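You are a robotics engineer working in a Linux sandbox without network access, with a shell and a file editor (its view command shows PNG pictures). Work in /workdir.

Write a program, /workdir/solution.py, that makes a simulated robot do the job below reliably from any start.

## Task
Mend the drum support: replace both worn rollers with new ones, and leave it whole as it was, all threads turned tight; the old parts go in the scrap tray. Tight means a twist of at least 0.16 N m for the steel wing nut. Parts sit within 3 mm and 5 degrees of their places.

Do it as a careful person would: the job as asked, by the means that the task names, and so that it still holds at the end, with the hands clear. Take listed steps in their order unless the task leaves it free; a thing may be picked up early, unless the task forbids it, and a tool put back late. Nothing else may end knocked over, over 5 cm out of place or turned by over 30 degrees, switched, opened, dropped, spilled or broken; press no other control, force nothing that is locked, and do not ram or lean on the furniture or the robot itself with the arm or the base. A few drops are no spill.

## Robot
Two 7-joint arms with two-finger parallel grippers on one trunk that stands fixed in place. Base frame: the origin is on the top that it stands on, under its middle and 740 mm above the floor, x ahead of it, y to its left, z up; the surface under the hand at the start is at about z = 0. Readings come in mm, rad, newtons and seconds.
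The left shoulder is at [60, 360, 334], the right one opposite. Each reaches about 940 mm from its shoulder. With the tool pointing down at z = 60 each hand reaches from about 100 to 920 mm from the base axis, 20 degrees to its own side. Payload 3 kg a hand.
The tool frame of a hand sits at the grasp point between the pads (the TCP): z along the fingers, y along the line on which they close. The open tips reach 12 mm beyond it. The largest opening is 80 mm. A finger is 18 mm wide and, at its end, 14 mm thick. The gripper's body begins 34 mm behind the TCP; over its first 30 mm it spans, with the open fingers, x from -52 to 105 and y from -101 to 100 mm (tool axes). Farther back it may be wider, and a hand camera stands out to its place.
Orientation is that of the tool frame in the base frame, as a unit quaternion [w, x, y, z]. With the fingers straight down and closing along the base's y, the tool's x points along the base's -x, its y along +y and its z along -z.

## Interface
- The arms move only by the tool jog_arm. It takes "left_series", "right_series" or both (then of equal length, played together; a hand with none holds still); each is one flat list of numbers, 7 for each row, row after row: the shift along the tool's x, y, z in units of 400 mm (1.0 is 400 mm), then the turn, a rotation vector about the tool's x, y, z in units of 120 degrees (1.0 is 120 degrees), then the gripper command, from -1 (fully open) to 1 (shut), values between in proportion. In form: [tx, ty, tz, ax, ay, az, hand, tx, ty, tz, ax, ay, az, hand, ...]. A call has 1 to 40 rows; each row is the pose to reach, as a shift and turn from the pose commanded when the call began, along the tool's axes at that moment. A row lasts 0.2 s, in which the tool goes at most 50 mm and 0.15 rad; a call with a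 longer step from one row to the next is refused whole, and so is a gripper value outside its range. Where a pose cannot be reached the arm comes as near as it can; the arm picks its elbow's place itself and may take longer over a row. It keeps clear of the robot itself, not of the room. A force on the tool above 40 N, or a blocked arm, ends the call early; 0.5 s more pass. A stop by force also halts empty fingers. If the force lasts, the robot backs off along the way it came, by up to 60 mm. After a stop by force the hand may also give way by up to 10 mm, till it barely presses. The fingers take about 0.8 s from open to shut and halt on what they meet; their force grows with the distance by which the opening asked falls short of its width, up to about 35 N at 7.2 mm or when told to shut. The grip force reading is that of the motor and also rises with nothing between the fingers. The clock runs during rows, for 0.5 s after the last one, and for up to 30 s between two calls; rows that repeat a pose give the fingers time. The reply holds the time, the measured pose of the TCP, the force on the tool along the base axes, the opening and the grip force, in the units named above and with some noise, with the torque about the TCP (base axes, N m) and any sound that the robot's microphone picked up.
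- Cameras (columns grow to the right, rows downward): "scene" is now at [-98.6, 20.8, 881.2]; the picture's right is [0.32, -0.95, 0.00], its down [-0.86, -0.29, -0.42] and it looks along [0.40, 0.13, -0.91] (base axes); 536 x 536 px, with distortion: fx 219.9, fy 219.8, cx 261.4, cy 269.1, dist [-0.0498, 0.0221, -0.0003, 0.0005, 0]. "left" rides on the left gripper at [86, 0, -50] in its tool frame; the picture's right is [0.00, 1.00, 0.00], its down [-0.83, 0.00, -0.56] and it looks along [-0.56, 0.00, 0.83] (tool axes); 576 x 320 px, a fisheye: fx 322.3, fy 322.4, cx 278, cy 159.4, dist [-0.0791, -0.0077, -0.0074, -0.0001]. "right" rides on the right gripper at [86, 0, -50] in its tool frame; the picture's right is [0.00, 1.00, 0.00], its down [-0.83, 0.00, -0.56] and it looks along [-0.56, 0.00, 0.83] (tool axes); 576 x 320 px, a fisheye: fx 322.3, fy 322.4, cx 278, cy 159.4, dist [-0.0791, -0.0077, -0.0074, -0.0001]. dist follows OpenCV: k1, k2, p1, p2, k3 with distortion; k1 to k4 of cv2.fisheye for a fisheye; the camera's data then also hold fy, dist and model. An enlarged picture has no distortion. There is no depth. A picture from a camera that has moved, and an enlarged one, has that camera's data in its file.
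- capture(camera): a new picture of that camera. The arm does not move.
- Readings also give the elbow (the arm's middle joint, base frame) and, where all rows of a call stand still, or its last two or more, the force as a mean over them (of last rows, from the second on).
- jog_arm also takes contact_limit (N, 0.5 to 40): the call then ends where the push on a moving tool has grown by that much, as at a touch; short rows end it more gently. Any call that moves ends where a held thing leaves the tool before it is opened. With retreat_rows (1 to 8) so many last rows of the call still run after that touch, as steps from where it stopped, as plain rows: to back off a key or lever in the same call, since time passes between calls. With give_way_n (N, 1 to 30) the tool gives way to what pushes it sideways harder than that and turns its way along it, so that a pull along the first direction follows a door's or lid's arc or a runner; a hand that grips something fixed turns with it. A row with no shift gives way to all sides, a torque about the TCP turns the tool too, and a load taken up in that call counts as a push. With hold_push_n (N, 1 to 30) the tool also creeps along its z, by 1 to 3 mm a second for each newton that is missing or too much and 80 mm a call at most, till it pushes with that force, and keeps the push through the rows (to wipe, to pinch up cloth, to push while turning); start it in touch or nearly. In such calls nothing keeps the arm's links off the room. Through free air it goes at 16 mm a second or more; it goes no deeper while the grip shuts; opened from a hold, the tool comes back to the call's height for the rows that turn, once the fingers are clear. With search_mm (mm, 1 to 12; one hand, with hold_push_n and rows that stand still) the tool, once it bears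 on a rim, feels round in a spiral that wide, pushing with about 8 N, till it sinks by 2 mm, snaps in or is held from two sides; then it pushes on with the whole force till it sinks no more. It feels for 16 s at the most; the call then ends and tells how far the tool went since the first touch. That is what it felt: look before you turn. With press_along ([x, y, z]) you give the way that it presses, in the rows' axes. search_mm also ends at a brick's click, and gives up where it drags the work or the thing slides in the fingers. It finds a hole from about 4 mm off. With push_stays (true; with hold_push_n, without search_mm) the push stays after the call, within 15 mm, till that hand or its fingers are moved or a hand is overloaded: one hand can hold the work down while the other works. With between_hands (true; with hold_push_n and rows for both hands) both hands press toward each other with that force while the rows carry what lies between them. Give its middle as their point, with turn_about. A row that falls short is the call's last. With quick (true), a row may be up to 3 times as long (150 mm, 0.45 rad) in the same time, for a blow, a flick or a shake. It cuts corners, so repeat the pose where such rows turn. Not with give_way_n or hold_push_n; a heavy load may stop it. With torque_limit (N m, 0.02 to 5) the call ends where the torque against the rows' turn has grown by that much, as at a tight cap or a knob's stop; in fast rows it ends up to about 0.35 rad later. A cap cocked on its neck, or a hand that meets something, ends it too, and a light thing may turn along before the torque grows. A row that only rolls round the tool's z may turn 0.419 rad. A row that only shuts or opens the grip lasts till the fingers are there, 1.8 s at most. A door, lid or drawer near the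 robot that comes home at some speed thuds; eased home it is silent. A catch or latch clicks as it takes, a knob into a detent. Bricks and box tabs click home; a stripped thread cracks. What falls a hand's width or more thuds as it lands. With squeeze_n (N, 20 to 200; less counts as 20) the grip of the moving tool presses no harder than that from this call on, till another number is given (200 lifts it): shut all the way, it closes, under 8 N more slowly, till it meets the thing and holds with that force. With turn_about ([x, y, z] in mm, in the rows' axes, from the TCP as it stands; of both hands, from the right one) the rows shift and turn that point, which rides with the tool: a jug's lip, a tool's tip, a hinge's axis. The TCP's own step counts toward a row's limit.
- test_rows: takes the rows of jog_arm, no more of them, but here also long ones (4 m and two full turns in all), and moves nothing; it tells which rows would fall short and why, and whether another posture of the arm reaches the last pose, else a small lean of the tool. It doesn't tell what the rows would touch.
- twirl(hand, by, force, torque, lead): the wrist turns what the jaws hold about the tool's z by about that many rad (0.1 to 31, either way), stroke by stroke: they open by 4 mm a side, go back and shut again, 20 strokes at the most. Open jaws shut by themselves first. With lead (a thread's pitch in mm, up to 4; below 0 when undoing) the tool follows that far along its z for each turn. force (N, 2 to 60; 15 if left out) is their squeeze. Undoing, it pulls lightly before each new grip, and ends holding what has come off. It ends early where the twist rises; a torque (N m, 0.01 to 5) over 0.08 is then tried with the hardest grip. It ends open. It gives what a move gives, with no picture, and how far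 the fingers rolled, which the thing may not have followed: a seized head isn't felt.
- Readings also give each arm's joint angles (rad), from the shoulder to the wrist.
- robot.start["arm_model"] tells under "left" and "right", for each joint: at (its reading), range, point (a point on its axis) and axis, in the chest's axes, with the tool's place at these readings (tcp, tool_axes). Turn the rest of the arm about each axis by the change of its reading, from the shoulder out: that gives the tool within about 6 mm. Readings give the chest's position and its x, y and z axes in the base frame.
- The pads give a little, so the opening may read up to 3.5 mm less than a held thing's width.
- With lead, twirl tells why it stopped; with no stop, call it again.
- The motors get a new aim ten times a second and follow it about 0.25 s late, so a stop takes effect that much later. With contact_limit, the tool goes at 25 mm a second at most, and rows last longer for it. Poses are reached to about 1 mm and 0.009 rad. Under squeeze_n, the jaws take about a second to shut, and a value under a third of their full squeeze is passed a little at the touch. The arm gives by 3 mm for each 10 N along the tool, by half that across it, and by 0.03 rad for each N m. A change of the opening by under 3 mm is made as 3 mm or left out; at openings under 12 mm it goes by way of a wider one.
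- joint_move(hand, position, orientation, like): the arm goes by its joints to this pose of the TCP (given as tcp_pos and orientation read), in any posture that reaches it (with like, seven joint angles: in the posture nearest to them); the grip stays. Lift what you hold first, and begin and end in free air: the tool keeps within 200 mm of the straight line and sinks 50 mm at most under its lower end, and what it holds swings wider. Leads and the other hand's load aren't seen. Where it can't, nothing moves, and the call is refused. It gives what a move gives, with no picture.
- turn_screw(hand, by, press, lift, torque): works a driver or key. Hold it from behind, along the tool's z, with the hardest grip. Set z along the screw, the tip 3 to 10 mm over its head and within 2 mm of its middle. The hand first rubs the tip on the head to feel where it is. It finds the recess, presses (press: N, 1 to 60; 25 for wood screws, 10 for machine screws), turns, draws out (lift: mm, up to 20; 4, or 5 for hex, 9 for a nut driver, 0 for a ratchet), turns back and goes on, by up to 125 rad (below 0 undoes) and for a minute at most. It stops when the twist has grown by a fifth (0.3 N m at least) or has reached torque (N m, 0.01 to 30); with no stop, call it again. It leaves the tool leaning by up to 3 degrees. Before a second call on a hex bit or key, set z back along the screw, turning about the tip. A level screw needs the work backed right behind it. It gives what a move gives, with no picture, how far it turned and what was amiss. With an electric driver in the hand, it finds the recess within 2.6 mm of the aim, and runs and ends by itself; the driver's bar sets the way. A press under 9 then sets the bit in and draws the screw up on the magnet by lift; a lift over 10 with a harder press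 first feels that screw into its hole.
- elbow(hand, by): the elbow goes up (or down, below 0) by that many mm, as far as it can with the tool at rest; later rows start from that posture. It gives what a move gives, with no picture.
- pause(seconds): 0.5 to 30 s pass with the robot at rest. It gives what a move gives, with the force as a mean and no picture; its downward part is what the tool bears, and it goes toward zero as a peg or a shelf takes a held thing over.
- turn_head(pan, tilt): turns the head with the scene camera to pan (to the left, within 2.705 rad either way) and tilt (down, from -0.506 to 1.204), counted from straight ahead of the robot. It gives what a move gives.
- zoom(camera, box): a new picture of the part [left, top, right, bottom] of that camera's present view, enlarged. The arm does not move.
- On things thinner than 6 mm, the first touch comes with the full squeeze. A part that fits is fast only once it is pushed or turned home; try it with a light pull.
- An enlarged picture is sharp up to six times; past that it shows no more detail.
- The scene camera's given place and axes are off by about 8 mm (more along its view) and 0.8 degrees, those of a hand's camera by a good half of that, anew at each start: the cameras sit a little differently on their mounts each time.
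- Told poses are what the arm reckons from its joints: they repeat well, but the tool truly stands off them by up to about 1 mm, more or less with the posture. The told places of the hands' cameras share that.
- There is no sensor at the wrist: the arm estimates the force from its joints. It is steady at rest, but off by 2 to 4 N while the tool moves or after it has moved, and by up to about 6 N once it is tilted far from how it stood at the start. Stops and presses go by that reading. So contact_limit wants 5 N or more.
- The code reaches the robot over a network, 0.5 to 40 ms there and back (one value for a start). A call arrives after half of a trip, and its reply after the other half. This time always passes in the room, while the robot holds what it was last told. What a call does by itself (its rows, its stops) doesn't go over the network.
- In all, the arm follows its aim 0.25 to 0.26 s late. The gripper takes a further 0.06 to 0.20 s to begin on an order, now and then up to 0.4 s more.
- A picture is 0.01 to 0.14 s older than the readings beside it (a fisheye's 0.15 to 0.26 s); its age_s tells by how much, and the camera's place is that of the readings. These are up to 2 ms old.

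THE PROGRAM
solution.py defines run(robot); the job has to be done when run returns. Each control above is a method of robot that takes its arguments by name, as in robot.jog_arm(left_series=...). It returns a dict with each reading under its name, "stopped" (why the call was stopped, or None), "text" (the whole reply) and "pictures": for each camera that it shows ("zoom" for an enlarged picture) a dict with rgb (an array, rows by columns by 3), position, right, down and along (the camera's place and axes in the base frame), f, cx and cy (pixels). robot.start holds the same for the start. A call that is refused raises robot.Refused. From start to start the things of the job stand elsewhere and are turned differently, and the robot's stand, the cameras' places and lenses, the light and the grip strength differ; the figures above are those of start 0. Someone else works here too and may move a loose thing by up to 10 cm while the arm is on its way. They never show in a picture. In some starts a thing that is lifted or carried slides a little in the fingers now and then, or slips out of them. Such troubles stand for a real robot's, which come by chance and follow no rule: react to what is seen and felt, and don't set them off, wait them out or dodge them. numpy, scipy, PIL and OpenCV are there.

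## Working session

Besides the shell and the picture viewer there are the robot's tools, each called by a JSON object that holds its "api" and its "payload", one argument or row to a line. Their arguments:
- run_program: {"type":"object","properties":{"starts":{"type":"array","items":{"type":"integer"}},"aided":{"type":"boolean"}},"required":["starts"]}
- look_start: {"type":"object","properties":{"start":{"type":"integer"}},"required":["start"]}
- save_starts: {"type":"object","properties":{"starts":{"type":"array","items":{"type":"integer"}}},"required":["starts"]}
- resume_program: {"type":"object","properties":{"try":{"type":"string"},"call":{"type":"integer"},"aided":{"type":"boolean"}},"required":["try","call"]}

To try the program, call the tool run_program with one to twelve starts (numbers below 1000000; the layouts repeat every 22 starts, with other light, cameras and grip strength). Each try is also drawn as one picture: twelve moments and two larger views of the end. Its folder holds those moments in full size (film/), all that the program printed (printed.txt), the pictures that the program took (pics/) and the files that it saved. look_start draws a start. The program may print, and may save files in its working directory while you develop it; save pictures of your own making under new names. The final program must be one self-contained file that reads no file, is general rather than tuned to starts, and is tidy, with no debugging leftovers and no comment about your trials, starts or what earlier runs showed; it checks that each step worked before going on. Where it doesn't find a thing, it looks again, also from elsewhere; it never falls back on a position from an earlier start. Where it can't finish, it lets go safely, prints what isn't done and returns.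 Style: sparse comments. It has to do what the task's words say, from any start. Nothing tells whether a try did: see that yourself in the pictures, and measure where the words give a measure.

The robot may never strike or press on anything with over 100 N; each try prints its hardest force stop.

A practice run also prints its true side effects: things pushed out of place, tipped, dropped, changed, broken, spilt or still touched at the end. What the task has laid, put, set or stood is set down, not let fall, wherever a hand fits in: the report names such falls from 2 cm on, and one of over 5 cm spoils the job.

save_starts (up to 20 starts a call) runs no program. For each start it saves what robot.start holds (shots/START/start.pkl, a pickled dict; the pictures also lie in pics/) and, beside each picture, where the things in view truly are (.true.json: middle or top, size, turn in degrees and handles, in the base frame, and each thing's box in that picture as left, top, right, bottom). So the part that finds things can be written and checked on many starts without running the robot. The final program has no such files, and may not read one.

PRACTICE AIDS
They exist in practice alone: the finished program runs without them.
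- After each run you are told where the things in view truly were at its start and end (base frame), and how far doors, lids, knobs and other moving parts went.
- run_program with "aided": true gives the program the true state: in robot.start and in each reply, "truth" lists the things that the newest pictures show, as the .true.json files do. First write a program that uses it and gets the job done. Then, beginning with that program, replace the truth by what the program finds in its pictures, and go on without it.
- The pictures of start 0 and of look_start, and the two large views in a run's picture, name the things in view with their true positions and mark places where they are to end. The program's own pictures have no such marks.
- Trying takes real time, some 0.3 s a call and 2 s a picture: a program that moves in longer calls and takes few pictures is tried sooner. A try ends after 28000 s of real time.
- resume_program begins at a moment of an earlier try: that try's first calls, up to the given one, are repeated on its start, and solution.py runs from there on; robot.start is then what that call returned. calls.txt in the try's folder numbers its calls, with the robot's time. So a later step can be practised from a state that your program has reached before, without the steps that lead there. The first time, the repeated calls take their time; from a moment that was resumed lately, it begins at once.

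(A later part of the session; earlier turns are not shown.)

```bash
cd /workdir && cat src/d_hands.py
```

```text
# ---------------------------------------------------------------- handling

class Hands:
    """Taking, carrying and placing the parts."""

    def __init__(self, room, eyes):
        self.room, self.eyes = room, eyes

    # ---- taking hold

    def grip_poses(self, arm, part, kind, ignore=()):
        """Poses for holding a standing part in the usual way, best first."""
        yaws = None if kind.round else turns_of([part.yaw + FLAT, part.yaw - FLAT] if kind is NUT else [part.yaw], PI)
        below = self.room.mounted() if part.post is not None and not kind.lean else []
        return self.room.rank(arm, stances(part.place, kind, yaws), kind.opening, [part, *below, *ignore],
                              need=4 if part.post is None else 1.5)

    def can_take(self, arm, part, kind, ignore=()):
        return part.standing and len(self.grip_poses(arm, part, kind, ignore)) > 0

    @staticmethod
    def confirm_load(arm):
        kind = arm.load.kind
        if arm.stopped or abs(arm.width - kind.width) > 2.5:
            raise Setback(f"the {kind.name} is not safe in the hand: {arm.stopped or 'it has turned in the jaws'}")

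    def close_on(self, arm, part, pose, width, play):
        """Come down to the pose and shut the jaws on a part of about that width."""
        opening = arm.opening
        part.lost, part.done = True, False
        if arm.feel_down(pose[2], step=4, limit=8):
            self.room.snags[arm].append(pose)
            raise Setback(f"the hand met something on its way down to the {part.kind.name}")
        arm.grip(0)
        if abs(arm.width - width) > play or arm.width < 2.5:
            arm.grip(opening)
            raise Setback(f"the jaws missed the {part.kind.name}")
        part.lost = False

    def grasp(self, arm, part, pose):
        kind = part.kind
        self.close_on(arm, part, pose, kind.width, 2.5)
        square = wrap(pose[3] - FLAT - part.yaw, PI / 4) if kind is NUT else wrap(pose[3] - part.yaw, PI) * (kind is BAR)
        part.stand(footing(pose, kind), part.yaw + square)
        arm.attach(part)

    @staticmethod
    def lift(arm):
        """Raise the held part clear of everything."""
        part = arm.load
        hang = -(arm.load_points() @ arm.aim_axes[2]).min()
        if not arm.move(at_height(arm.pose, max(hover(arm.pose)[2], STUD_TOP + 14 + hang)), step=8 if part.post is not None else 15):
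            raise Setback(f"the {part.kind.name} does not come up: {arm.stopped}")
        part.post = None

    def take(self, arm, part, kind):
        self.room.engage(arm)
        if part.post is None:
            self.take_loose(arm, part, kind)
        elif kind is NUT:
            self.unscrew(arm, part)
        else:
            part.place = at_height(arm.support.post(part.post), part.place[2])
            pose = self.room.travel(arm, self.grip_poses(arm, part, kind), kind.opening)
            arm.move(at_height(pose, pose[2] + 24), step=12)
            self.grasp(arm, part, pose)
        self.lift(arm)
        self.confirm_load(arm)

    def take_loose(self, arm, part, kind):
        for _ in range(4):
            pose = self.room.travel(arm, self.grip_poses(arm, part, kind), kind.opening)
            place, yaw = part.place.copy(), part.yaw
            for play in (24, 6):
                if not self.eyes.spot(arm, part, play):
                    part.lost = True
                    raise Setback(f"the {kind.name} is not where it was")
                turned = 0 if kind.round else wrap(part.yaw - yaw, PI)
                if flat_distance(part.place, place) > 12 or abs(turned) > 0.2:
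                    break
                aim = stances(part.place, kind, [pose[3] + turned])[0]
                arm.move(at_height(aim, arm.pose[2]), at_height(aim, part.place[2] + kind.height + 32), step=20, rest=2)
            else:
                return self.grasp(arm, part, aim)
        raise Setback(f"the {kind.name} does not keep still")

    def rough_ways(self, arm, part, ignore=()):
        """Clear ways to take a part however it lies: the pose, the opening, and a pose to draw it out to."""
        room, rows = self.room, rough_grips(part)
        slides = np.vstack([np.zeros(3), *(ring(radius, 0, 8) for radius in (12, 25, 40))]) + 2 * UP
        for row in room.rank(arm, rows, rows[:, 5], ignore, rows[:, 6])[:30]:
            pose, opening = row[:5], row[5]
            if room.way_gap(hand_points(opening, 9), [hover(pose), pose], ignore) > 1:
                body = np.vstack([hand_points(opening - 8, 12), (part.points() - pose[:3]) @ tool_axes(pose)])
                for out in pose + np.pad(slides, ((0, 0), (0, 2))):
                    if room.way_gap(body, [at_height(pose, out[2]), out, hover(out)], [part, *ignore]) > -2:
                        yield pose, opening, out
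                        break

    def take_rough(self, arm, part):
        """True if this arm has taken the part."""
        for _, (pose, opening, out) in zip(range(6), self.rough_ways(arm, part)):
            self.room.engage(arm)
            try:
                self.room.travel(arm, [pose], opening)
            except OutOfReach:
                continue
            arm.move(at_height(pose, min(arm.pose[2], max(pose[2], part.points()[:, 2].max()) + 25)), step=15)
            self.close_on(arm, part, pose, opening / 2, opening / 2 - 1)
            arm.attach(part)
            arm.move(at_height(pose, out[2]), out, step=5)
            self.lift(arm)
            return True
        return False

    def tip_back(self, arm, bar):
        """Pinch a bar that lies on its side so that it stands on edge, and tip it onto its foot. True if this arm has tried."""
        room, way = self.room, -unit(bar.axes[:, 2] * (1, 1, 0))
        if clearance(room.solids([bar]), bar.points() + 25 * way) < 2:
            return False
        pinches = [at_height(bar.place + bar.axes @ (x, 0, 2.5), 20) for x in (-55, 55)]
        poses = np.array([(*pinch, yaw, 0) for pinch in pinches for yaw in turns_of([bar.yaw], PI)])
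        openings = [25, 20, 16, 12, 0, 0, 0, 0, 12, 20, 28, 36, 44, 44, 44, 44]
        pushes = [0, 0, 0, 0, 0, 0, 0, 0, 6, 13, 20, 27, 34, 37, 40, 43]
        sweep = np.outer(pushes, [*way, 0, 0]) + np.outer(np.interp(range(16), (0, 4, 7, 13), (0, 7, 8, 12)), [*UP, 0, 0])
        for pose in room.rank(arm, poses, 44, [bar]):
            if room.way_gap(hand_points(44, 9), [pose, pose + sweep[-1]], [bar]) > 2:
                room.engage(arm)
                room.travel(arm, [pose], 44)
                arm.move(at_height(pose, 50), step=15)
                bar.place, bar.lost = bar.place + 15 * way, True
                if not arm.feel_down(pose[2], step=4, limit=8):
                    arm.play(pose + sweep, openings)
                self.release(arm, 44)
                return True
        return False

    # ---- letting go

    @staticmethod
    def release(arm, opening):
        arm.load = None
        arm.grip(opening)
        arm.move(at_height(arm.pose, arm.pose[2] + 24), step=8)
        arm.move(at_height(arm.pose, max(CRUISE, arm.pose[2])))

    @staticmethod
    def lower(arm, z):
        """Lower the held part till it bears. Return how far above z that was."""
        for _ in range(4):
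            before = arm.pose[2]
            if not arm.feel_down(z - 5) or arm.pose[2] < z + 2.5 or arm.pose[2] > before - 2.2:
                break
            arm.move(at_height(arm.pose, arm.pose[2] + 1.5))
        arm.stopped = None
        return arm.tcp[2] - z

    def set_down(self, arm, pose, floor, opening):
        part = arm.load
        if not arm.move(at_height(pose, arm.pose[2]), at_height(pose, pose[2] + 36), step=20):
            raise Setback(f"the {part.kind.name} met something on its way down")
        high = self.lower(arm, pose[2])
        part.place, part.axes = arm.carried(pose)
        part.lost = not part.standing or abs(high) > 6
        if not part.lost:
            part.stand(at_height(part.place, floor), part.yaw)
        self.release(arm, opening)

    def set_aside(self, arm, takers=()):
        """Put the held part on a bare spot, as near to upright as can be, where the takers (arm, kind) can have it."""
        room, part = self.room, arm.load
        kind, yaw = part.kind, arm.pose[3]
        part.place, part.axes = arm.carried(arm.pose)
        lean = arm.pose[4] if part.standing else righting(part, *arm.pose[3:])[0]
        opening = min(80, max(kind.opening, arm.width + 16))
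        load, hand = (points @ tool_axes([0, 0, 0, 0, lean]).T for points in (arm.load_points(), hand_points(arm.width, 20)))
        foot = at_height((load.min(0) + load.max(0)) / 2, min(load[:, 2].min(), hand[:, 2].min()))
        along, doubts = yaw + wrap(room.support.yaw - yaw, PI), 0
        for yaws in np.array([[along], [yaw], [yaw + 0.8], [yaw - 0.8]]) if kind is BAR else [np.arange(-5.0, 5.0, PI / 24)]:
            outline = ring(kind.reach + 12 * (not part.standing), 10)
            if kind is BAR:
                outline = ((load - foot) * (1, 1 if part.crest @ part.axes[:, 2] > 0.7 else 4, 1)) @ spin(yaws[0]).T
            for spot in room.bare_spots(outline, [arm, *(taker for taker, _ in takers)]):
                poses = room.rank(arm, np.column_stack([spot - spin(yaws) @ foot, yaws, np.full(len(yaws), lean)]), opening)
                if not len(poses):
                    continue
                there = Part(kind, spot, part.yaw + poses[0, 3] - yaw)
                if not all(self.can_take(taker, there, way) for taker, way in takers):
                    continue
                try:
                    pose = room.travel(arm, poses[:1])
                except OutOfReach:
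                    continue
                if doubts == 5 or self.eyes.is_bare(arm, spot + np.vstack([outline * (1, 1, 0), grid(span(36, 6), span(36, 6), [0])])):
                    return self.set_down(arm, pose, 0.0, opening)
                doubts += 1
        raise Trouble(f"there is no room on the table for the {kind.name}")

    def free(self, arm):
        """Put down safely whatever the hand holds, and take the hand out from among the things."""
        part = arm.load
        if part:
            for _ in range(2):
                if arm.load and part.post is None:
                    with suppress(Trouble):
                        self.lift(arm)
                        self.set_aside(arm)
            if arm.load:
                self.lower(arm, 15)
                part.place, part.axes = arm.carried(arm.pose)
                self.release(arm, min(80, max(part.kind.opening, arm.width + 12)))
            part.lost = True
        if arm.pose[2] < CRUISE - 3:
            arm.move(hover(arm.pose), step=10)

    # ---- putting parts on the posts

    def thread(self, arm, place, seat, yaw):
        """Lower the held part over the post at place till its foot is at seat."""
        part = arm.load
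        for _ in range(3):
            self.eyes.held(arm)
            pose = np.array([0, 0, 0, yaw, np.clip(righting(part, *arm.pose[3:])[0], arm.pose[4] - 0.3, arm.pose[4] + 0.3)])
            pose[:3] = place - arm.carried(pose)[0]
            goal, top = pose[2] + seat, pose[2] + STUD_TOP + 5
            arm.move(at_height(pose, max(arm.pose[2], top)), at_height(pose, top), step=8)
            for feels in range(4):
                self.confirm_load(arm)
                if abs(self.lower(arm, goal)) < (3.5 if part.kind is NUT else 5.5):
                    return self.confirm_load(arm)
                if feels < 3:
                    arm.play([arm.pose] * 3, 0, hold_push_n=7, search_mm=5, press_along=(arm.aim_axes.T @ -UP).tolist())
                    arm.move(np.array([*arm.pose[:2], arm.pose[2] + 1, *pose[3:]]))
            arm.move(at_height(arm.pose, top + 12), step=8, rest=2)
            arm.trim()
        raise Setback(f"the {part.kind.name} does not go on")

    def put_on(self, arm, part, post):
        room, kind = self.room, part.kind
        place = arm.support.post(post)
        there = Part(kind, place + UP * kind.seat, arm.support.yaw, post)
        poses = self.grip_poses(arm, there, kind)
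        if kind is BAR:
            flipped = np.cos(part.yaw + poses[:, 3] - arm.pose[3] - there.yaw) < 0
            poses = poses[np.argsort(flipped, kind="stable")]
        pose = room.travel(arm, poses)
        self.thread(arm, place, kind.seat, pose[3])
        part.stand(there.place, there.yaw)
        part.post, part.done = post, True
        self.release(arm, kind.opening)

    # ---- the wing nuts

    def roll_range(self, arm, place):
        """The widest run of yaws through which the hand can turn over a post."""
        poses = stances(at_height(place, NUT.seat), NUT, np.arange(-5.2, 5.2, 0.05))
        room, gap = self.room.check(arm, poses, hand_points(60, 25), self.room.solids(self.room.mounted()))
        good = np.concatenate([[0], (room > 0.1) & (gap > 5), [0]])
        runs = np.flatnonzero(np.diff(good)).reshape(-1, 2)
        if not len(runs):
            return np.zeros(2)
        first, end = runs[np.diff(runs).argmax()]
        return poses[[first, end - 1], 3]

    def over_nut(self, arm, place, grip_yaw, opening=None):
        """Go over a post at that yaw or its opposite. Return the pose, and the lower end of a half turn that holds it."""
        low, high = self.roll_range(arm, place)
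        starts = np.arange(low, high - PI, 0.02)
        into = (grip_yaw - starts) % PI
        scores = np.minimum(np.minimum(starts - low, high - PI - starts), 0.4) + np.minimum(into, 1.7) - 3 * np.maximum(into - 2.9, 0)
        order = np.argsort(-scores)
        pose = self.room.travel(arm, stances(place, NUT, (starts + into)[order]), opening)
        return pose, starts[order][np.abs((starts + into)[order] - pose[3]) < 0.01][0]

    def turn_nut(self, arm, yaw, **options):
        """Roll the hand to yaw, following the thread. True if nothing stopped it."""
        nut, before = arm.load, arm.pose[3]
        free = arm.move(arm.pose + (yaw - before) * np.array([0, 0, THREAD_PITCH / (2 * PI), 1, 0]), **options)
        turned = arm.pose[3] - before
        nut.stand(nut.place + UP * turned * THREAD_PITCH / (2 * PI), nut.yaw + turned)
        return free

    def swing_back(self, arm, yaw):
        """Let go of the nut, roll to yaw and grip it again."""
        pose = stances(arm.load.place, NUT, [yaw])[0]
        rows = np.vstack([arm.pose, between(arm.pose, pose, 5, 0.4)])
        half = len(rows) // 2 + 1
        if not (arm.play(rows[:half], 56) and arm.play([*rows[half:], pose, pose], [56] * (len(rows) - half + 1) + [0])):
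            raise Setback("the hand was stopped at a wing nut")
        self.confirm_load(arm)
        arm.attach(arm.load)

    def unscrew(self, arm, nut):
        nut.place = at_height(arm.support.post(nut.post), nut.place[2])
        pose, start = self.over_nut(arm, nut.place, nut.yaw + FLAT, 56)
        arm.move(at_height(pose, pose[2] + 24), step=12)
        self.grasp(arm, nut, pose)
        for stroke in range(20):
            if nut.place[2] > NUT.seat + 7:
                pose, z = arm.pose, arm.tcp[2]
                arm.move(at_height(pose, pose[2] + 4), rest=2)
                if arm.tcp[2] - z > 2.2:
                    return
                arm.move(pose)
            if stroke:
                self.swing_back(arm, start)
            self.turn_nut(arm, start + PI, turn=0.39 if stroke else 0.2, torque_limit=1.2)
        raise Setback("a wing nut does not come off")

    def screw_on(self, arm, nut, post):
        place = arm.support.post(post)
        grip = arm.support.yaw + arm.pose[3] - nut.yaw
        pose, start = self.over_nut(arm, place + UP * NUT.seat, grip)
        self.thread(arm, place, NUT.seat + 9, pose[3])
        nut.stand(place + UP * (NUT.seat + 9), arm.support.yaw)
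        nut.post, stalls = post, 0
        while nut.place[2] > NUT.seat - 3 and stalls < 3:
            left = nut.place[2] - NUT.seat
            if self.turn_nut(arm, start, turn=0.39 if left > 1.6 else 0.06, torque_limit=0.8):
                self.confirm_load(arm)
                self.swing_back(arm, start + PI)
            elif nut.place[2] < NUT.seat + 1:
                nut.done = True
                return self.release(arm, 56)
            else:
                stalls += 1
        raise Setback("a wing nut does not come tight")

    # ---- the scrap tray

    def tray_poses(self, arm, kind):
        """Poses for standing a roller, held in that way, in a free end of the tray."""
        tray = self.room.tray
        inside = [part for part in self.room.resting() if tray.holds(part.centre)]
        spots = tray.centre + grid([-38, -34, -30, 30, 34, 38] if inside else [-35, 35], [0], [Tray.FLOOR]) @ spin(tray.yaw).T
        space = clearance([tray.solid()] + [part.solid() for part in inside], spots[:, None] + WORN.shape.points)
        poses = [stances(spot, kind, np.arange(-5.0, 5.0, PI / 36)) for spot in spots]
        space = np.repeat(space, len(poses[0]))
        return self.room.rank(arm, np.vstack(poses)[space > 2], WORN.width + 8, bonus=3 * np.minimum(space[space > 2], 8))

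    def into_tray(self, arm, kind):
        room, part = self.room, arm.load
        for _ in range(4):
            tray = room.tray
            pose = room.travel(arm, self.tray_poses(arm, kind))
            if not self.eyes.spot_tray(self.eyes.cameras.capture(arm)):
                self.set_aside(arm, [(arm, kind)])
                return self.eyes.visit_tray()
            if flat_distance(room.tray.centre, tray.centre) < 2 and abs(wrap(room.tray.yaw - tray.yaw, PI)) < 0.03:
                self.eyes.held(arm)
                pose[:3] += footing(pose, kind) - arm.carried(pose)[0]
                self.set_down(arm, pose, Tray.FLOOR, WORN.width + 8)
                part.done = not part.lost
                return
        raise Setback("the scrap tray does not keep still")
```

```bash
cd /workdir && cat src/c_eyes.py
```

```text
# ---------------------------------------------------------------- looking

class Cameras:
    """Takes pictures with an arm's camera, or with the head's for None, and corrects them for how it sits."""

    def __init__(self, robot, arms):
        self.robot, self.errors, self.tables = robot, {}, {}
        self.first = {arm: self.view(robot.start["pictures"][self.name(arm)], arm) for arm in (None, *arms)}

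    @staticmethod
    def name(arm):
        return arm.name if arm else "scene"

    def view(self, picture, arm):
        view = View(picture, arm.tcp, arm.axes, arm.width) if arm else View(picture)
        colour = table_colour(view.rgb, 0.02 if view.model else 0.25)
        if colour is None:
            colour = self.tables.get(arm, self.tables.get(None, np.zeros(3)))
        view.arm, view.table, self.tables[arm] = arm, colour, colour
        return view.corrected(self.errors.get(arm, np.zeros(6)))

    def capture(self, arm):
        return self.view(self.robot.capture(camera=self.name(arm))["pictures"][self.name(arm)], arm)

    def enlarge(self, arm, middle, half):
        width, height = self.first[arm].rgb.shape[1::-1]
        u, v = int(np.clip(middle[0], half, width - 1 - half)), int(np.clip(middle[1], 40, height - 41))
        tall = min(half, v, height - 1 - v)
        reply = self.robot.zoom(camera=self.name(arm), box=[u - half, v - tall, u + half, v + tall])
        return self.view(reply["pictures"]["zoom"], arm)

    def zoom(self, arm, point, radius):
        """An enlarged picture of what lies within radius of the point."""
        first = self.first[arm]
        point = first.tcp + first.tool @ arm.axes.T @ (point - arm.tcp)
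        lens = first.corrected(self.errors.get(arm, np.zeros(6)))
        return self.enlarge(arm, lens.project(point), int(np.clip(radius * lens.scale(point), 48, 159)))


class Eyes:
    """Moves the cameras about and keeps the room's picture of the things up to date."""

    def __init__(self, robot, room):
        self.room, self.cameras = room, Cameras(robot, room.arms)
        self.head_views, self.hand_views, self.rollers = [], [], []

    # ---- points of view

    def overview(self):
        """Pictures from the head of all of the table that the arms reach."""
        room = self.room
        for arm in room.arms:
            room.park(arm)
        views = [self.cameras.capture(None)]
        near = np.min([flat_distance(room.ground, arm.chain.shoulder) for arm in room.arms], 0) < 850
        pixels = views[0].project(room.ground[near & (room.ground[:, 3] > 20), :3] * (1, 1, 0))
        low, size = pixels.min(0) - 8, np.ptp(pixels, axis=0) + 16
        tiles = np.ceil(size / 200)
        for tile in grid(*map(np.arange, tiles)):
            views.append(self.cameras.enlarge(None, low + (tile + 0.5) * size / tiles, int((size / tiles).max() / 2) + 8))
        return views

    def look_round(self, arm, point, height, count, radius=None, earlier=()):
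        """Pictures of the point from several sides: wide ones, or enlarged to the radius."""
        room = self.room
        room.engage(arm)
        poses, off = outlooks(point, height, 0 if radius else 45)
        lenses = poses[:, :3] + tool_axes(poses) @ (86, 0, -50)
        probes = np.broadcast_to(point + ring(9, 5, 4), (len(poses), 4, 3))
        clear = unblocked(union(*room.solids()), probes, lenses[:, None], np.arange(14, 110, 4.0)).mean(1)
        views, yaws = [], list(earlier)
        for _ in range(count):
            apart = np.min([np.full(len(poses), 2.2)] + [np.abs(wrap(poses[:, 3] - yaw)) for yaw in yaws], 0)
            try:
                room.travel(arm, room.rank(arm, poses, 80, bonus=25 * apart + 35 * clear - 0.25 * off), opening=80)
            except OutOfReach:
                break
            yaws.append(arm.pose[3])
            views.append(self.cameras.zoom(arm, point, radius) if radius else self.cameras.capture(arm))
        return views

    def look_with_either(self, point, height, count, radius=None):
        """As look_round, with the arm that is handier for it."""
        def bother(arm):
            return abs(flat_distance(point, arm.chain.shoulder) - 480) + 150 * arm.parked
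        for arm in sorted(self.room.arms, key=bother):
            views = self.look_round(arm, point, height, count, radius)
            if views:
                return views
        return []

    def lookouts(self, start):
        """Points spread over the table, the nearest to start first."""
        ground = self.room.ground
        near = np.min([flat_distance(ground, arm.chain.shoulder) for arm in self.room.arms], 0) < 720
        points = ground[near & (ground[:, 3] > 110), :3] * (1, 1, 0)
        while len(points):
            point = points[flat_distance(points, start).argmin()]
            points = points[flat_distance(points, point) > 240]
            yield point

    # ---- the things at the start

    def chart(self):
        """Find the things in the pictures so far, and name those that are missing."""
        room = self.room
        head_views = [view.corrected(self.cameras.errors.get(None, np.zeros(6))) for view in self.head_views]
        views, missing = head_views + self.hand_views, []
        room.ground = table_top(head_views)
        coarse = room.ground[:, :3] * (1, 1, 0)
        fine = (coarse[:, None] + grid([0, 8], [0, 8], [0])).reshape(-1, 3)
        yaws = np.arange(60) * PI / 30
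        score, place, yaw = locate(views, SUPPORT_SWATCHES, fine, yaws)
        room.support = Support(place, yaw)
        if score < 0.72:
            missing.append("drum support")
        score, place, yaw = locate(views, TRAY_SWATCHES, fine, yaws[:30])
        room.tray = Tray(place, yaw) if score > 0.8 else None
        if not room.tray:
            missing.append("scrap tray")
        score, place, yaw = locate(views, LEAFLET_SWATCHES, coarse[(room.ground[:, 2] < 1) & (room.ground[:, 3] > 30)], yaws[30:])
        room.leaflet = Leaflet(place - 5 * heading(yaw + PI / 2), yaw) if score > 0.7 else None
        fine = fine[clearance(room.solids() + room.trunk, fine[:, None] + UP * 15) > 18]
        self.rollers = []
        for _ in range(2):
            score, place, _ = locate(views[1:] or views, ROLLER_SWATCHES, fine, [0])
            if score > 0.66:
                self.rollers.append(place)
                fine = fine[flat_distance(fine, place) > 50]
        return missing + ["new roller"] * (2 - len(self.rollers))

    def survey(self):
        room = self.room
        self.head_views = [self.cameras.first[None]]
        self.chart()
        self.head_views = self.overview()
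        missing = self.chart()
        for point in self.lookouts(room.support.centre):
            if not missing:
                break
            self.hand_views += self.look_with_either(point, 330, 2)
            missing = self.chart()
        if missing:
            raise Trouble("not to be found: " + ", ".join(missing))

    def align(self, support):
        """Turn the head's pictures so that they agree with where a hand has seen the support."""
        eye = self.head_views[0].position
        seen, true = (unit(each.centre + 60 * UP - eye) for each in (self.room.support, support))
        self.cameras.errors[None] = self.cameras.errors.get(None, np.zeros(6)) + np.r_[0, 0, 0, np.cross(seen, true)]
        before = self.room.tray, self.rollers
        if self.chart():
            self.room.tray, self.rollers = before
        self.room.support = support

    def first_look(self, arm):
        support = self.room.support
        for _ in range(3):
            views = self.look_round(arm, support.centre + 60 * UP, 300, 1, earlier=[arm.pose[3]] * (not arm.parked))
            if views:
                places = support.centre + grid(span(64, 8), span(64, 8), [0])
                score, place, yaw = locate(views, SUPPORT_SWATCHES, places, support.yaw + span(0.1, 0.05))
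                if score > 0.7:
                    return self.align(Support(place, yaw))

    def gauge(self, arm):
        """Look at both ends of the whole support, to learn where it and the hand's camera truly are.

        Returns the yaws of the wing nuts.
        """
        sights, yaws = [], {0: [], 1: []}
        for _ in range(2):
            for post, height in ((0, 185), (0, CRUISE), (1, CRUISE), (1, 185)):
                for view in self.look_round(arm, self.room.support.post(post) + 70 * UP, height, 1, 60, yaws[post]):
                    sights.append((view, post))
                    yaws[post].append(arm.pose[3])
            if all(yaws.values()):
                support, error, score = calibrate(sights, self.room.support)
                if score > 0.45:
                    break
        else:
            raise Trouble(f"the {arm.name} hand's camera does not make out the support")
        arm.support, self.cameras.errors[arm] = support, error
        nuts = []
        for post in (0, 1):
            views = [view.corrected(error) for view, seen in sights if seen == post]
            centre = support.post(post) + UP * NUT.seat + NUT.shape.middle
            axes = match(views, NUT.shape, spin(np.arange(24) * PI / 24), centre, np.zeros((1, 3)), [0.5, 0.5, 0.5, 0.003, 0.003, 0.2])[0][1]
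            nuts.append(math.atan2(axes[1, 0], axes[0, 0]))
        return nuts

    # ---- checks before and after a step

    def spot_tray(self, view):
        """Find the tray again, also where it has been moved."""
        room = self.room
        loads = [placed(arm.load.kind.shape.solid, *arm.carried(arm.pose)) for arm in room.arms if arm.load]

        def fit(place, yaw):
            return match([view], Tray.SHAPE, spin(yaw + span(0.08, 0.02)), place + Tray.SHAPE.middle, grid(span(20, 1.5), span(20, 1.5), [0]),
                         [4, 4, 0.3, 0.003, 0.003, 0.05], loads, pitch=1.5, tries=5, finest=1.5)[0]
        found = fit(room.tray.centre, room.tray.yaw)
        if found[0] < 0.5:
            places = room.tray.centre + grid(span(136, 8), span(136, 8), [0])
            score, place, yaw = locate([view], TRAY_SWATCHES, places, np.arange(30) * PI / 30)
            found = max(found, fit(place, yaw), key=lambda result: result[0])
            if found[0] < 0.38:
                if score > 0.6:
                    room.move_tray(Tray(place, yaw))
                return False
        room.move_tray(Tray(found[2], math.atan2(found[1][1, 0], found[1][0, 0])))
        return True

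    def visit_tray(self):
        """Take a close look at the tray. Returns the arm that hovers over it."""
        for height in (190, 260, 340):
            for view in self.look_with_either(self.room.tray.centre, height, 1):
                if self.spot_tray(view):
                    return view.arm
        raise Trouble("the scrap tray is not to be seen")

    def is_bare(self, arm, points):
        """Whether nothing lies on the table at the points, as far as the hand's camera sees them."""
        view = self.cameras.capture(arm)
        solids = self.room.solids() + [placed(arm.load.kind.shape.solid, *arm.carried(arm.pose))]
        seen = view.shows(points, [lambda points, solid=solid: solid(points) - 4 for solid in solids])
        return (sample(tint(view, "table"), view.project(points))[seen] < 0.3).sum() < 3 + 0.1 * seen.sum()

    def spot(self, arm, part, play):
        """Find a standing part again within play of its place."""
        kind, solids = part.kind, self.room.solids([part])
        view = self.cameras.zoom(arm, part.centre, kind.reach + play + 8)
        yaws = [0] if kind.round else span(0.12, 0.02) if kind is BAR else span(PI / 2, 0.12)
        score, axes, place = match([view], kind.shape, spin(part.yaw + np.array(yaws)), part.centre,
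                                   grid(span(play, 1.5), span(play, 1.5), [0]), [4, 4, 0.2, 0.003, 0.003, 0.1], solids)[0]
        if self.credit([view], kind, score, axes, place, solids) < 1:
            return False
        part.stand(at_height(place, part.place[2]), part.yaw + wrap(math.atan2(axes[1, 0], axes[0, 0]) - part.yaw, PI))
        return True

    def held(self, arm):
        """See how a standing part sits in the jaws, in case it has slid."""
        kind, frame = arm.load.kind, spin(arm.pose[3])
        place, axes = arm.carried(arm.pose)
        centre = place + axes @ kind.shape.middle
        view = self.cameras.zoom(arm, centre, min(kind.reach + 14, 60))
        turns = rotation(np.outer(span(0.3, 0.1), frame[:, 1])) @ axes
        score, seen_axes, seen = match([view], kind.shape, turns, centre, grid(span(10, 1), span(2, 1), span(10, 1)) @ frame.T,
                                       [3, 1.5, 3, 0.01, 0.1, 0.03], pitch=0.6, frame=frame, finest=0.6, tries=4)[0]
        if score < 0.3:
            raise Setback(f"the {kind.name} does not sit in the jaws as it should")
        shift = frame @ ((seen - place) @ frame * (1, 0, 1))
        # One picture tells little along its line of sight, or along the bar.
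        unsure = frame[:, 0] if kind is BAR else unit(centre - view.position)
        shift -= unsure * np.clip(0.7 * (shift @ unsure), -1.5, 1.5)
        pitch = Rotation.from_matrix(seen_axes @ axes.T).as_rotvec() @ frame[:, 1]
        arm.load.place, arm.load.axes = place + shift, rotation(frame[:, 1] * pitch * (abs(pitch) > 0.025)) @ axes
        arm.attach(arm.load)

    def whole(self, arm):
        """Whether both ends of the support look as they should, with black rollers."""
        support, stack = arm.support, stack_shape()
        for post in (0, 1):
            views = self.look_round(arm, support.post(post) + 70 * UP, CRUISE, 1, 60)
            axes = spin(support.yaw + PI * (1 - post))
            _, score = fit_edges(lambda shift: [(view, stack, axes, support.post(post) + shift) for view in views], [1, 1, 1], (2, 1.5, 1.2))
            others = self.room.solids([part for part in self.room.mounted() if part.kind is NEW])
            if score < 0.35 or tinted(views, NEW, axes, support.post(post) + UP * NEW.seat, others) < 0.4:
                return False
        return True

    # ---- finding a part that has gone astray

    @staticmethod
    def credit(views, kind, score, axes, place, solids):
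        """How believable a match is by its edges, its tint and its footing; 1 is enough."""
        points = place + kind.shape.points @ axes.T
        gap = min(points[:, 2].min(), clearance([*solids], points))
        share = tinted(views, kind, axes, place, solids) / (0.15 if kind is NUT else 0.4)
        return (score - 0.02 * max(abs(gap) - 4, 0)) * min(share, 1) / (0.35 if kind is NUT else 0.4)

    def others(self, part):
        """The points of known things that might pass for the part."""
        room = self.room
        things = [other for other in room.resting([part]) if other.kind is part.kind] + [room.leaflet]
        return [thing.points() for thing in things if thing]

    def examine(self, views, part, centre, play, pitch):
        """The likeliest way in which the part lies within play of centre: credit, axes and place."""
        kind, solids = part.kind, self.room.solids([part])
        if kind is BAR:
            centre, yaw, slope = lie_of_bar(views, centre, self.others(part))
            angles = grid(yaw + span(0.03, 0.03), span(0.05, 0.05) - slope, np.arange(20) * PI / 10)
            turns = Rotation.from_euler("ZYX", angles).as_matrix()
            shifts = grid(span(16, 4), span(9, 3), span(12, 3)) @ spin(yaw).T
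        else:
            turns = any_turns(kind)
            shifts = grid(span(play, 2 * pitch), span(play, 2 * pitch), span(min(play, 12), 2 * pitch))
        results = match(views, kind.shape, turns, centre, shifts, [5, 5, 5, 0.3, 0.3, 0.3], solids, pitch, 6, finest=min(pitch, 1.5))
        return max(((self.credit(views, kind, *result, solids), *result[1:]) for result in results), key=lambda result: result[0])

    def guesses(self, views, part):
        """Where the views may show the part, likeliest first."""
        room, kind = self.room, part.kind
        solids = room.solids([part]) + room.trunk
        ground = room.ground[room.ground[:, 3] > 25, :3] * (1, 1, 0)
        places = (ground[:, None] + grid([0, 5.3, 10.7], [0, 5.3, 10.7], [20 if kind.lean else 10])).reshape(-1, 3)
        places = places[clearance(solids, places[:, None]) > 4]
        above = room.support.centre + grid(span(140, 5), span(65, 5) + 17, np.arange(28, 115, 7)) @ spin(room.support.yaw).T
        footing = clearance(solids, above[:, None] - UP * places[0, 2] * np.array([0, 1])[:, None])
        on_post = np.min([flat_distance(above, room.support.post(i)) for i in (0, 1)], 0) < 4
        places = np.vstack([places, above[on_post | (np.abs(footing) < 5)]])
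        if views[0].arm:
            places = places[flat_distance(places, np.mean([view.tcp for view in views], 0)) < 300]
        results = []
        for vote, place in suspects(views, kind, places, self.others(part), solids)[:2 if kind is BAR else 7]:
            if all(np.linalg.norm(place - centre) > kind.reach for credit, centre in results if credit > 0.9):
                showing = [view for view in views if kind is BAR or view.shows(place[None], solids, start=14)[0]]
                if showing:
                    credit, axes, found = self.examine(showing, part, place, *((28, 2.0) if kind.lean else (15, 1.5)))
                    results.append((credit * vote / 0.8, found + axes @ kind.shape.middle if credit > 0.6 else place))
        return [centre for credit, centre in sorted(results, key=lambda result: -result[0])]

    def inspect(self, part, centre, play):
        """Look closely for the part near centre, and take its pose if it is there."""
        room, kind = self.room, part.kind
        radius = None if kind is BAR else kind.reach + play + 8
        views = self.look_with_either(centre, max(CRUISE, centre[2] + 55) + 30 * (kind is BAR), 3, radius)
        if not views:
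            return False
        credit, axes, place = self.examine(views, part, centre, play, 1.5 if kind.reach > 25 else 1.0)
        if credit < 1:
            return False
        part.lay(place, axes)
        part.lost, part.post = False, None
        if part.standing:
            floors = [z for z in (0, PLATE_TOP, Tray.FLOOR * room.tray.holds(part.place)) if abs(part.place[2] - z) < 3]
            part.stand(at_height(part.place, floors[-1] if floors else part.place[2]), part.yaw)
            for post in [0.5] if kind is BAR else [0, 1]:
                if flat_distance(part.place, room.support.post(post)) < 4 and PLATE_TOP + 5 < part.place[2] < STUD_TOP - 3:
                    part.post = post
        return True

    def searches(self, start):
        yield self.look_with_either(start, 200, 3)
        yield self.overview()[1:]
        for point in self.lookouts(start):
            yield self.look_with_either(point, 200, 3)

    def find(self, part):
        """Search round the place where the part was last known, and then all over the table."""
        part.lost, tried = True, []
        for views in self.searches(at_height(part.place, 20)):
            guesses = self.guesses(views, part) if views else []
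            for centre in [centre for centre in guesses if sum(np.linalg.norm(centre - old) < 12 for old in tried) < 2][:3]:
                tried.append(centre)
                if self.inspect(part, centre, 12):
                    return
        raise Trouble(f"the {part.kind.name} is not to be found")
```

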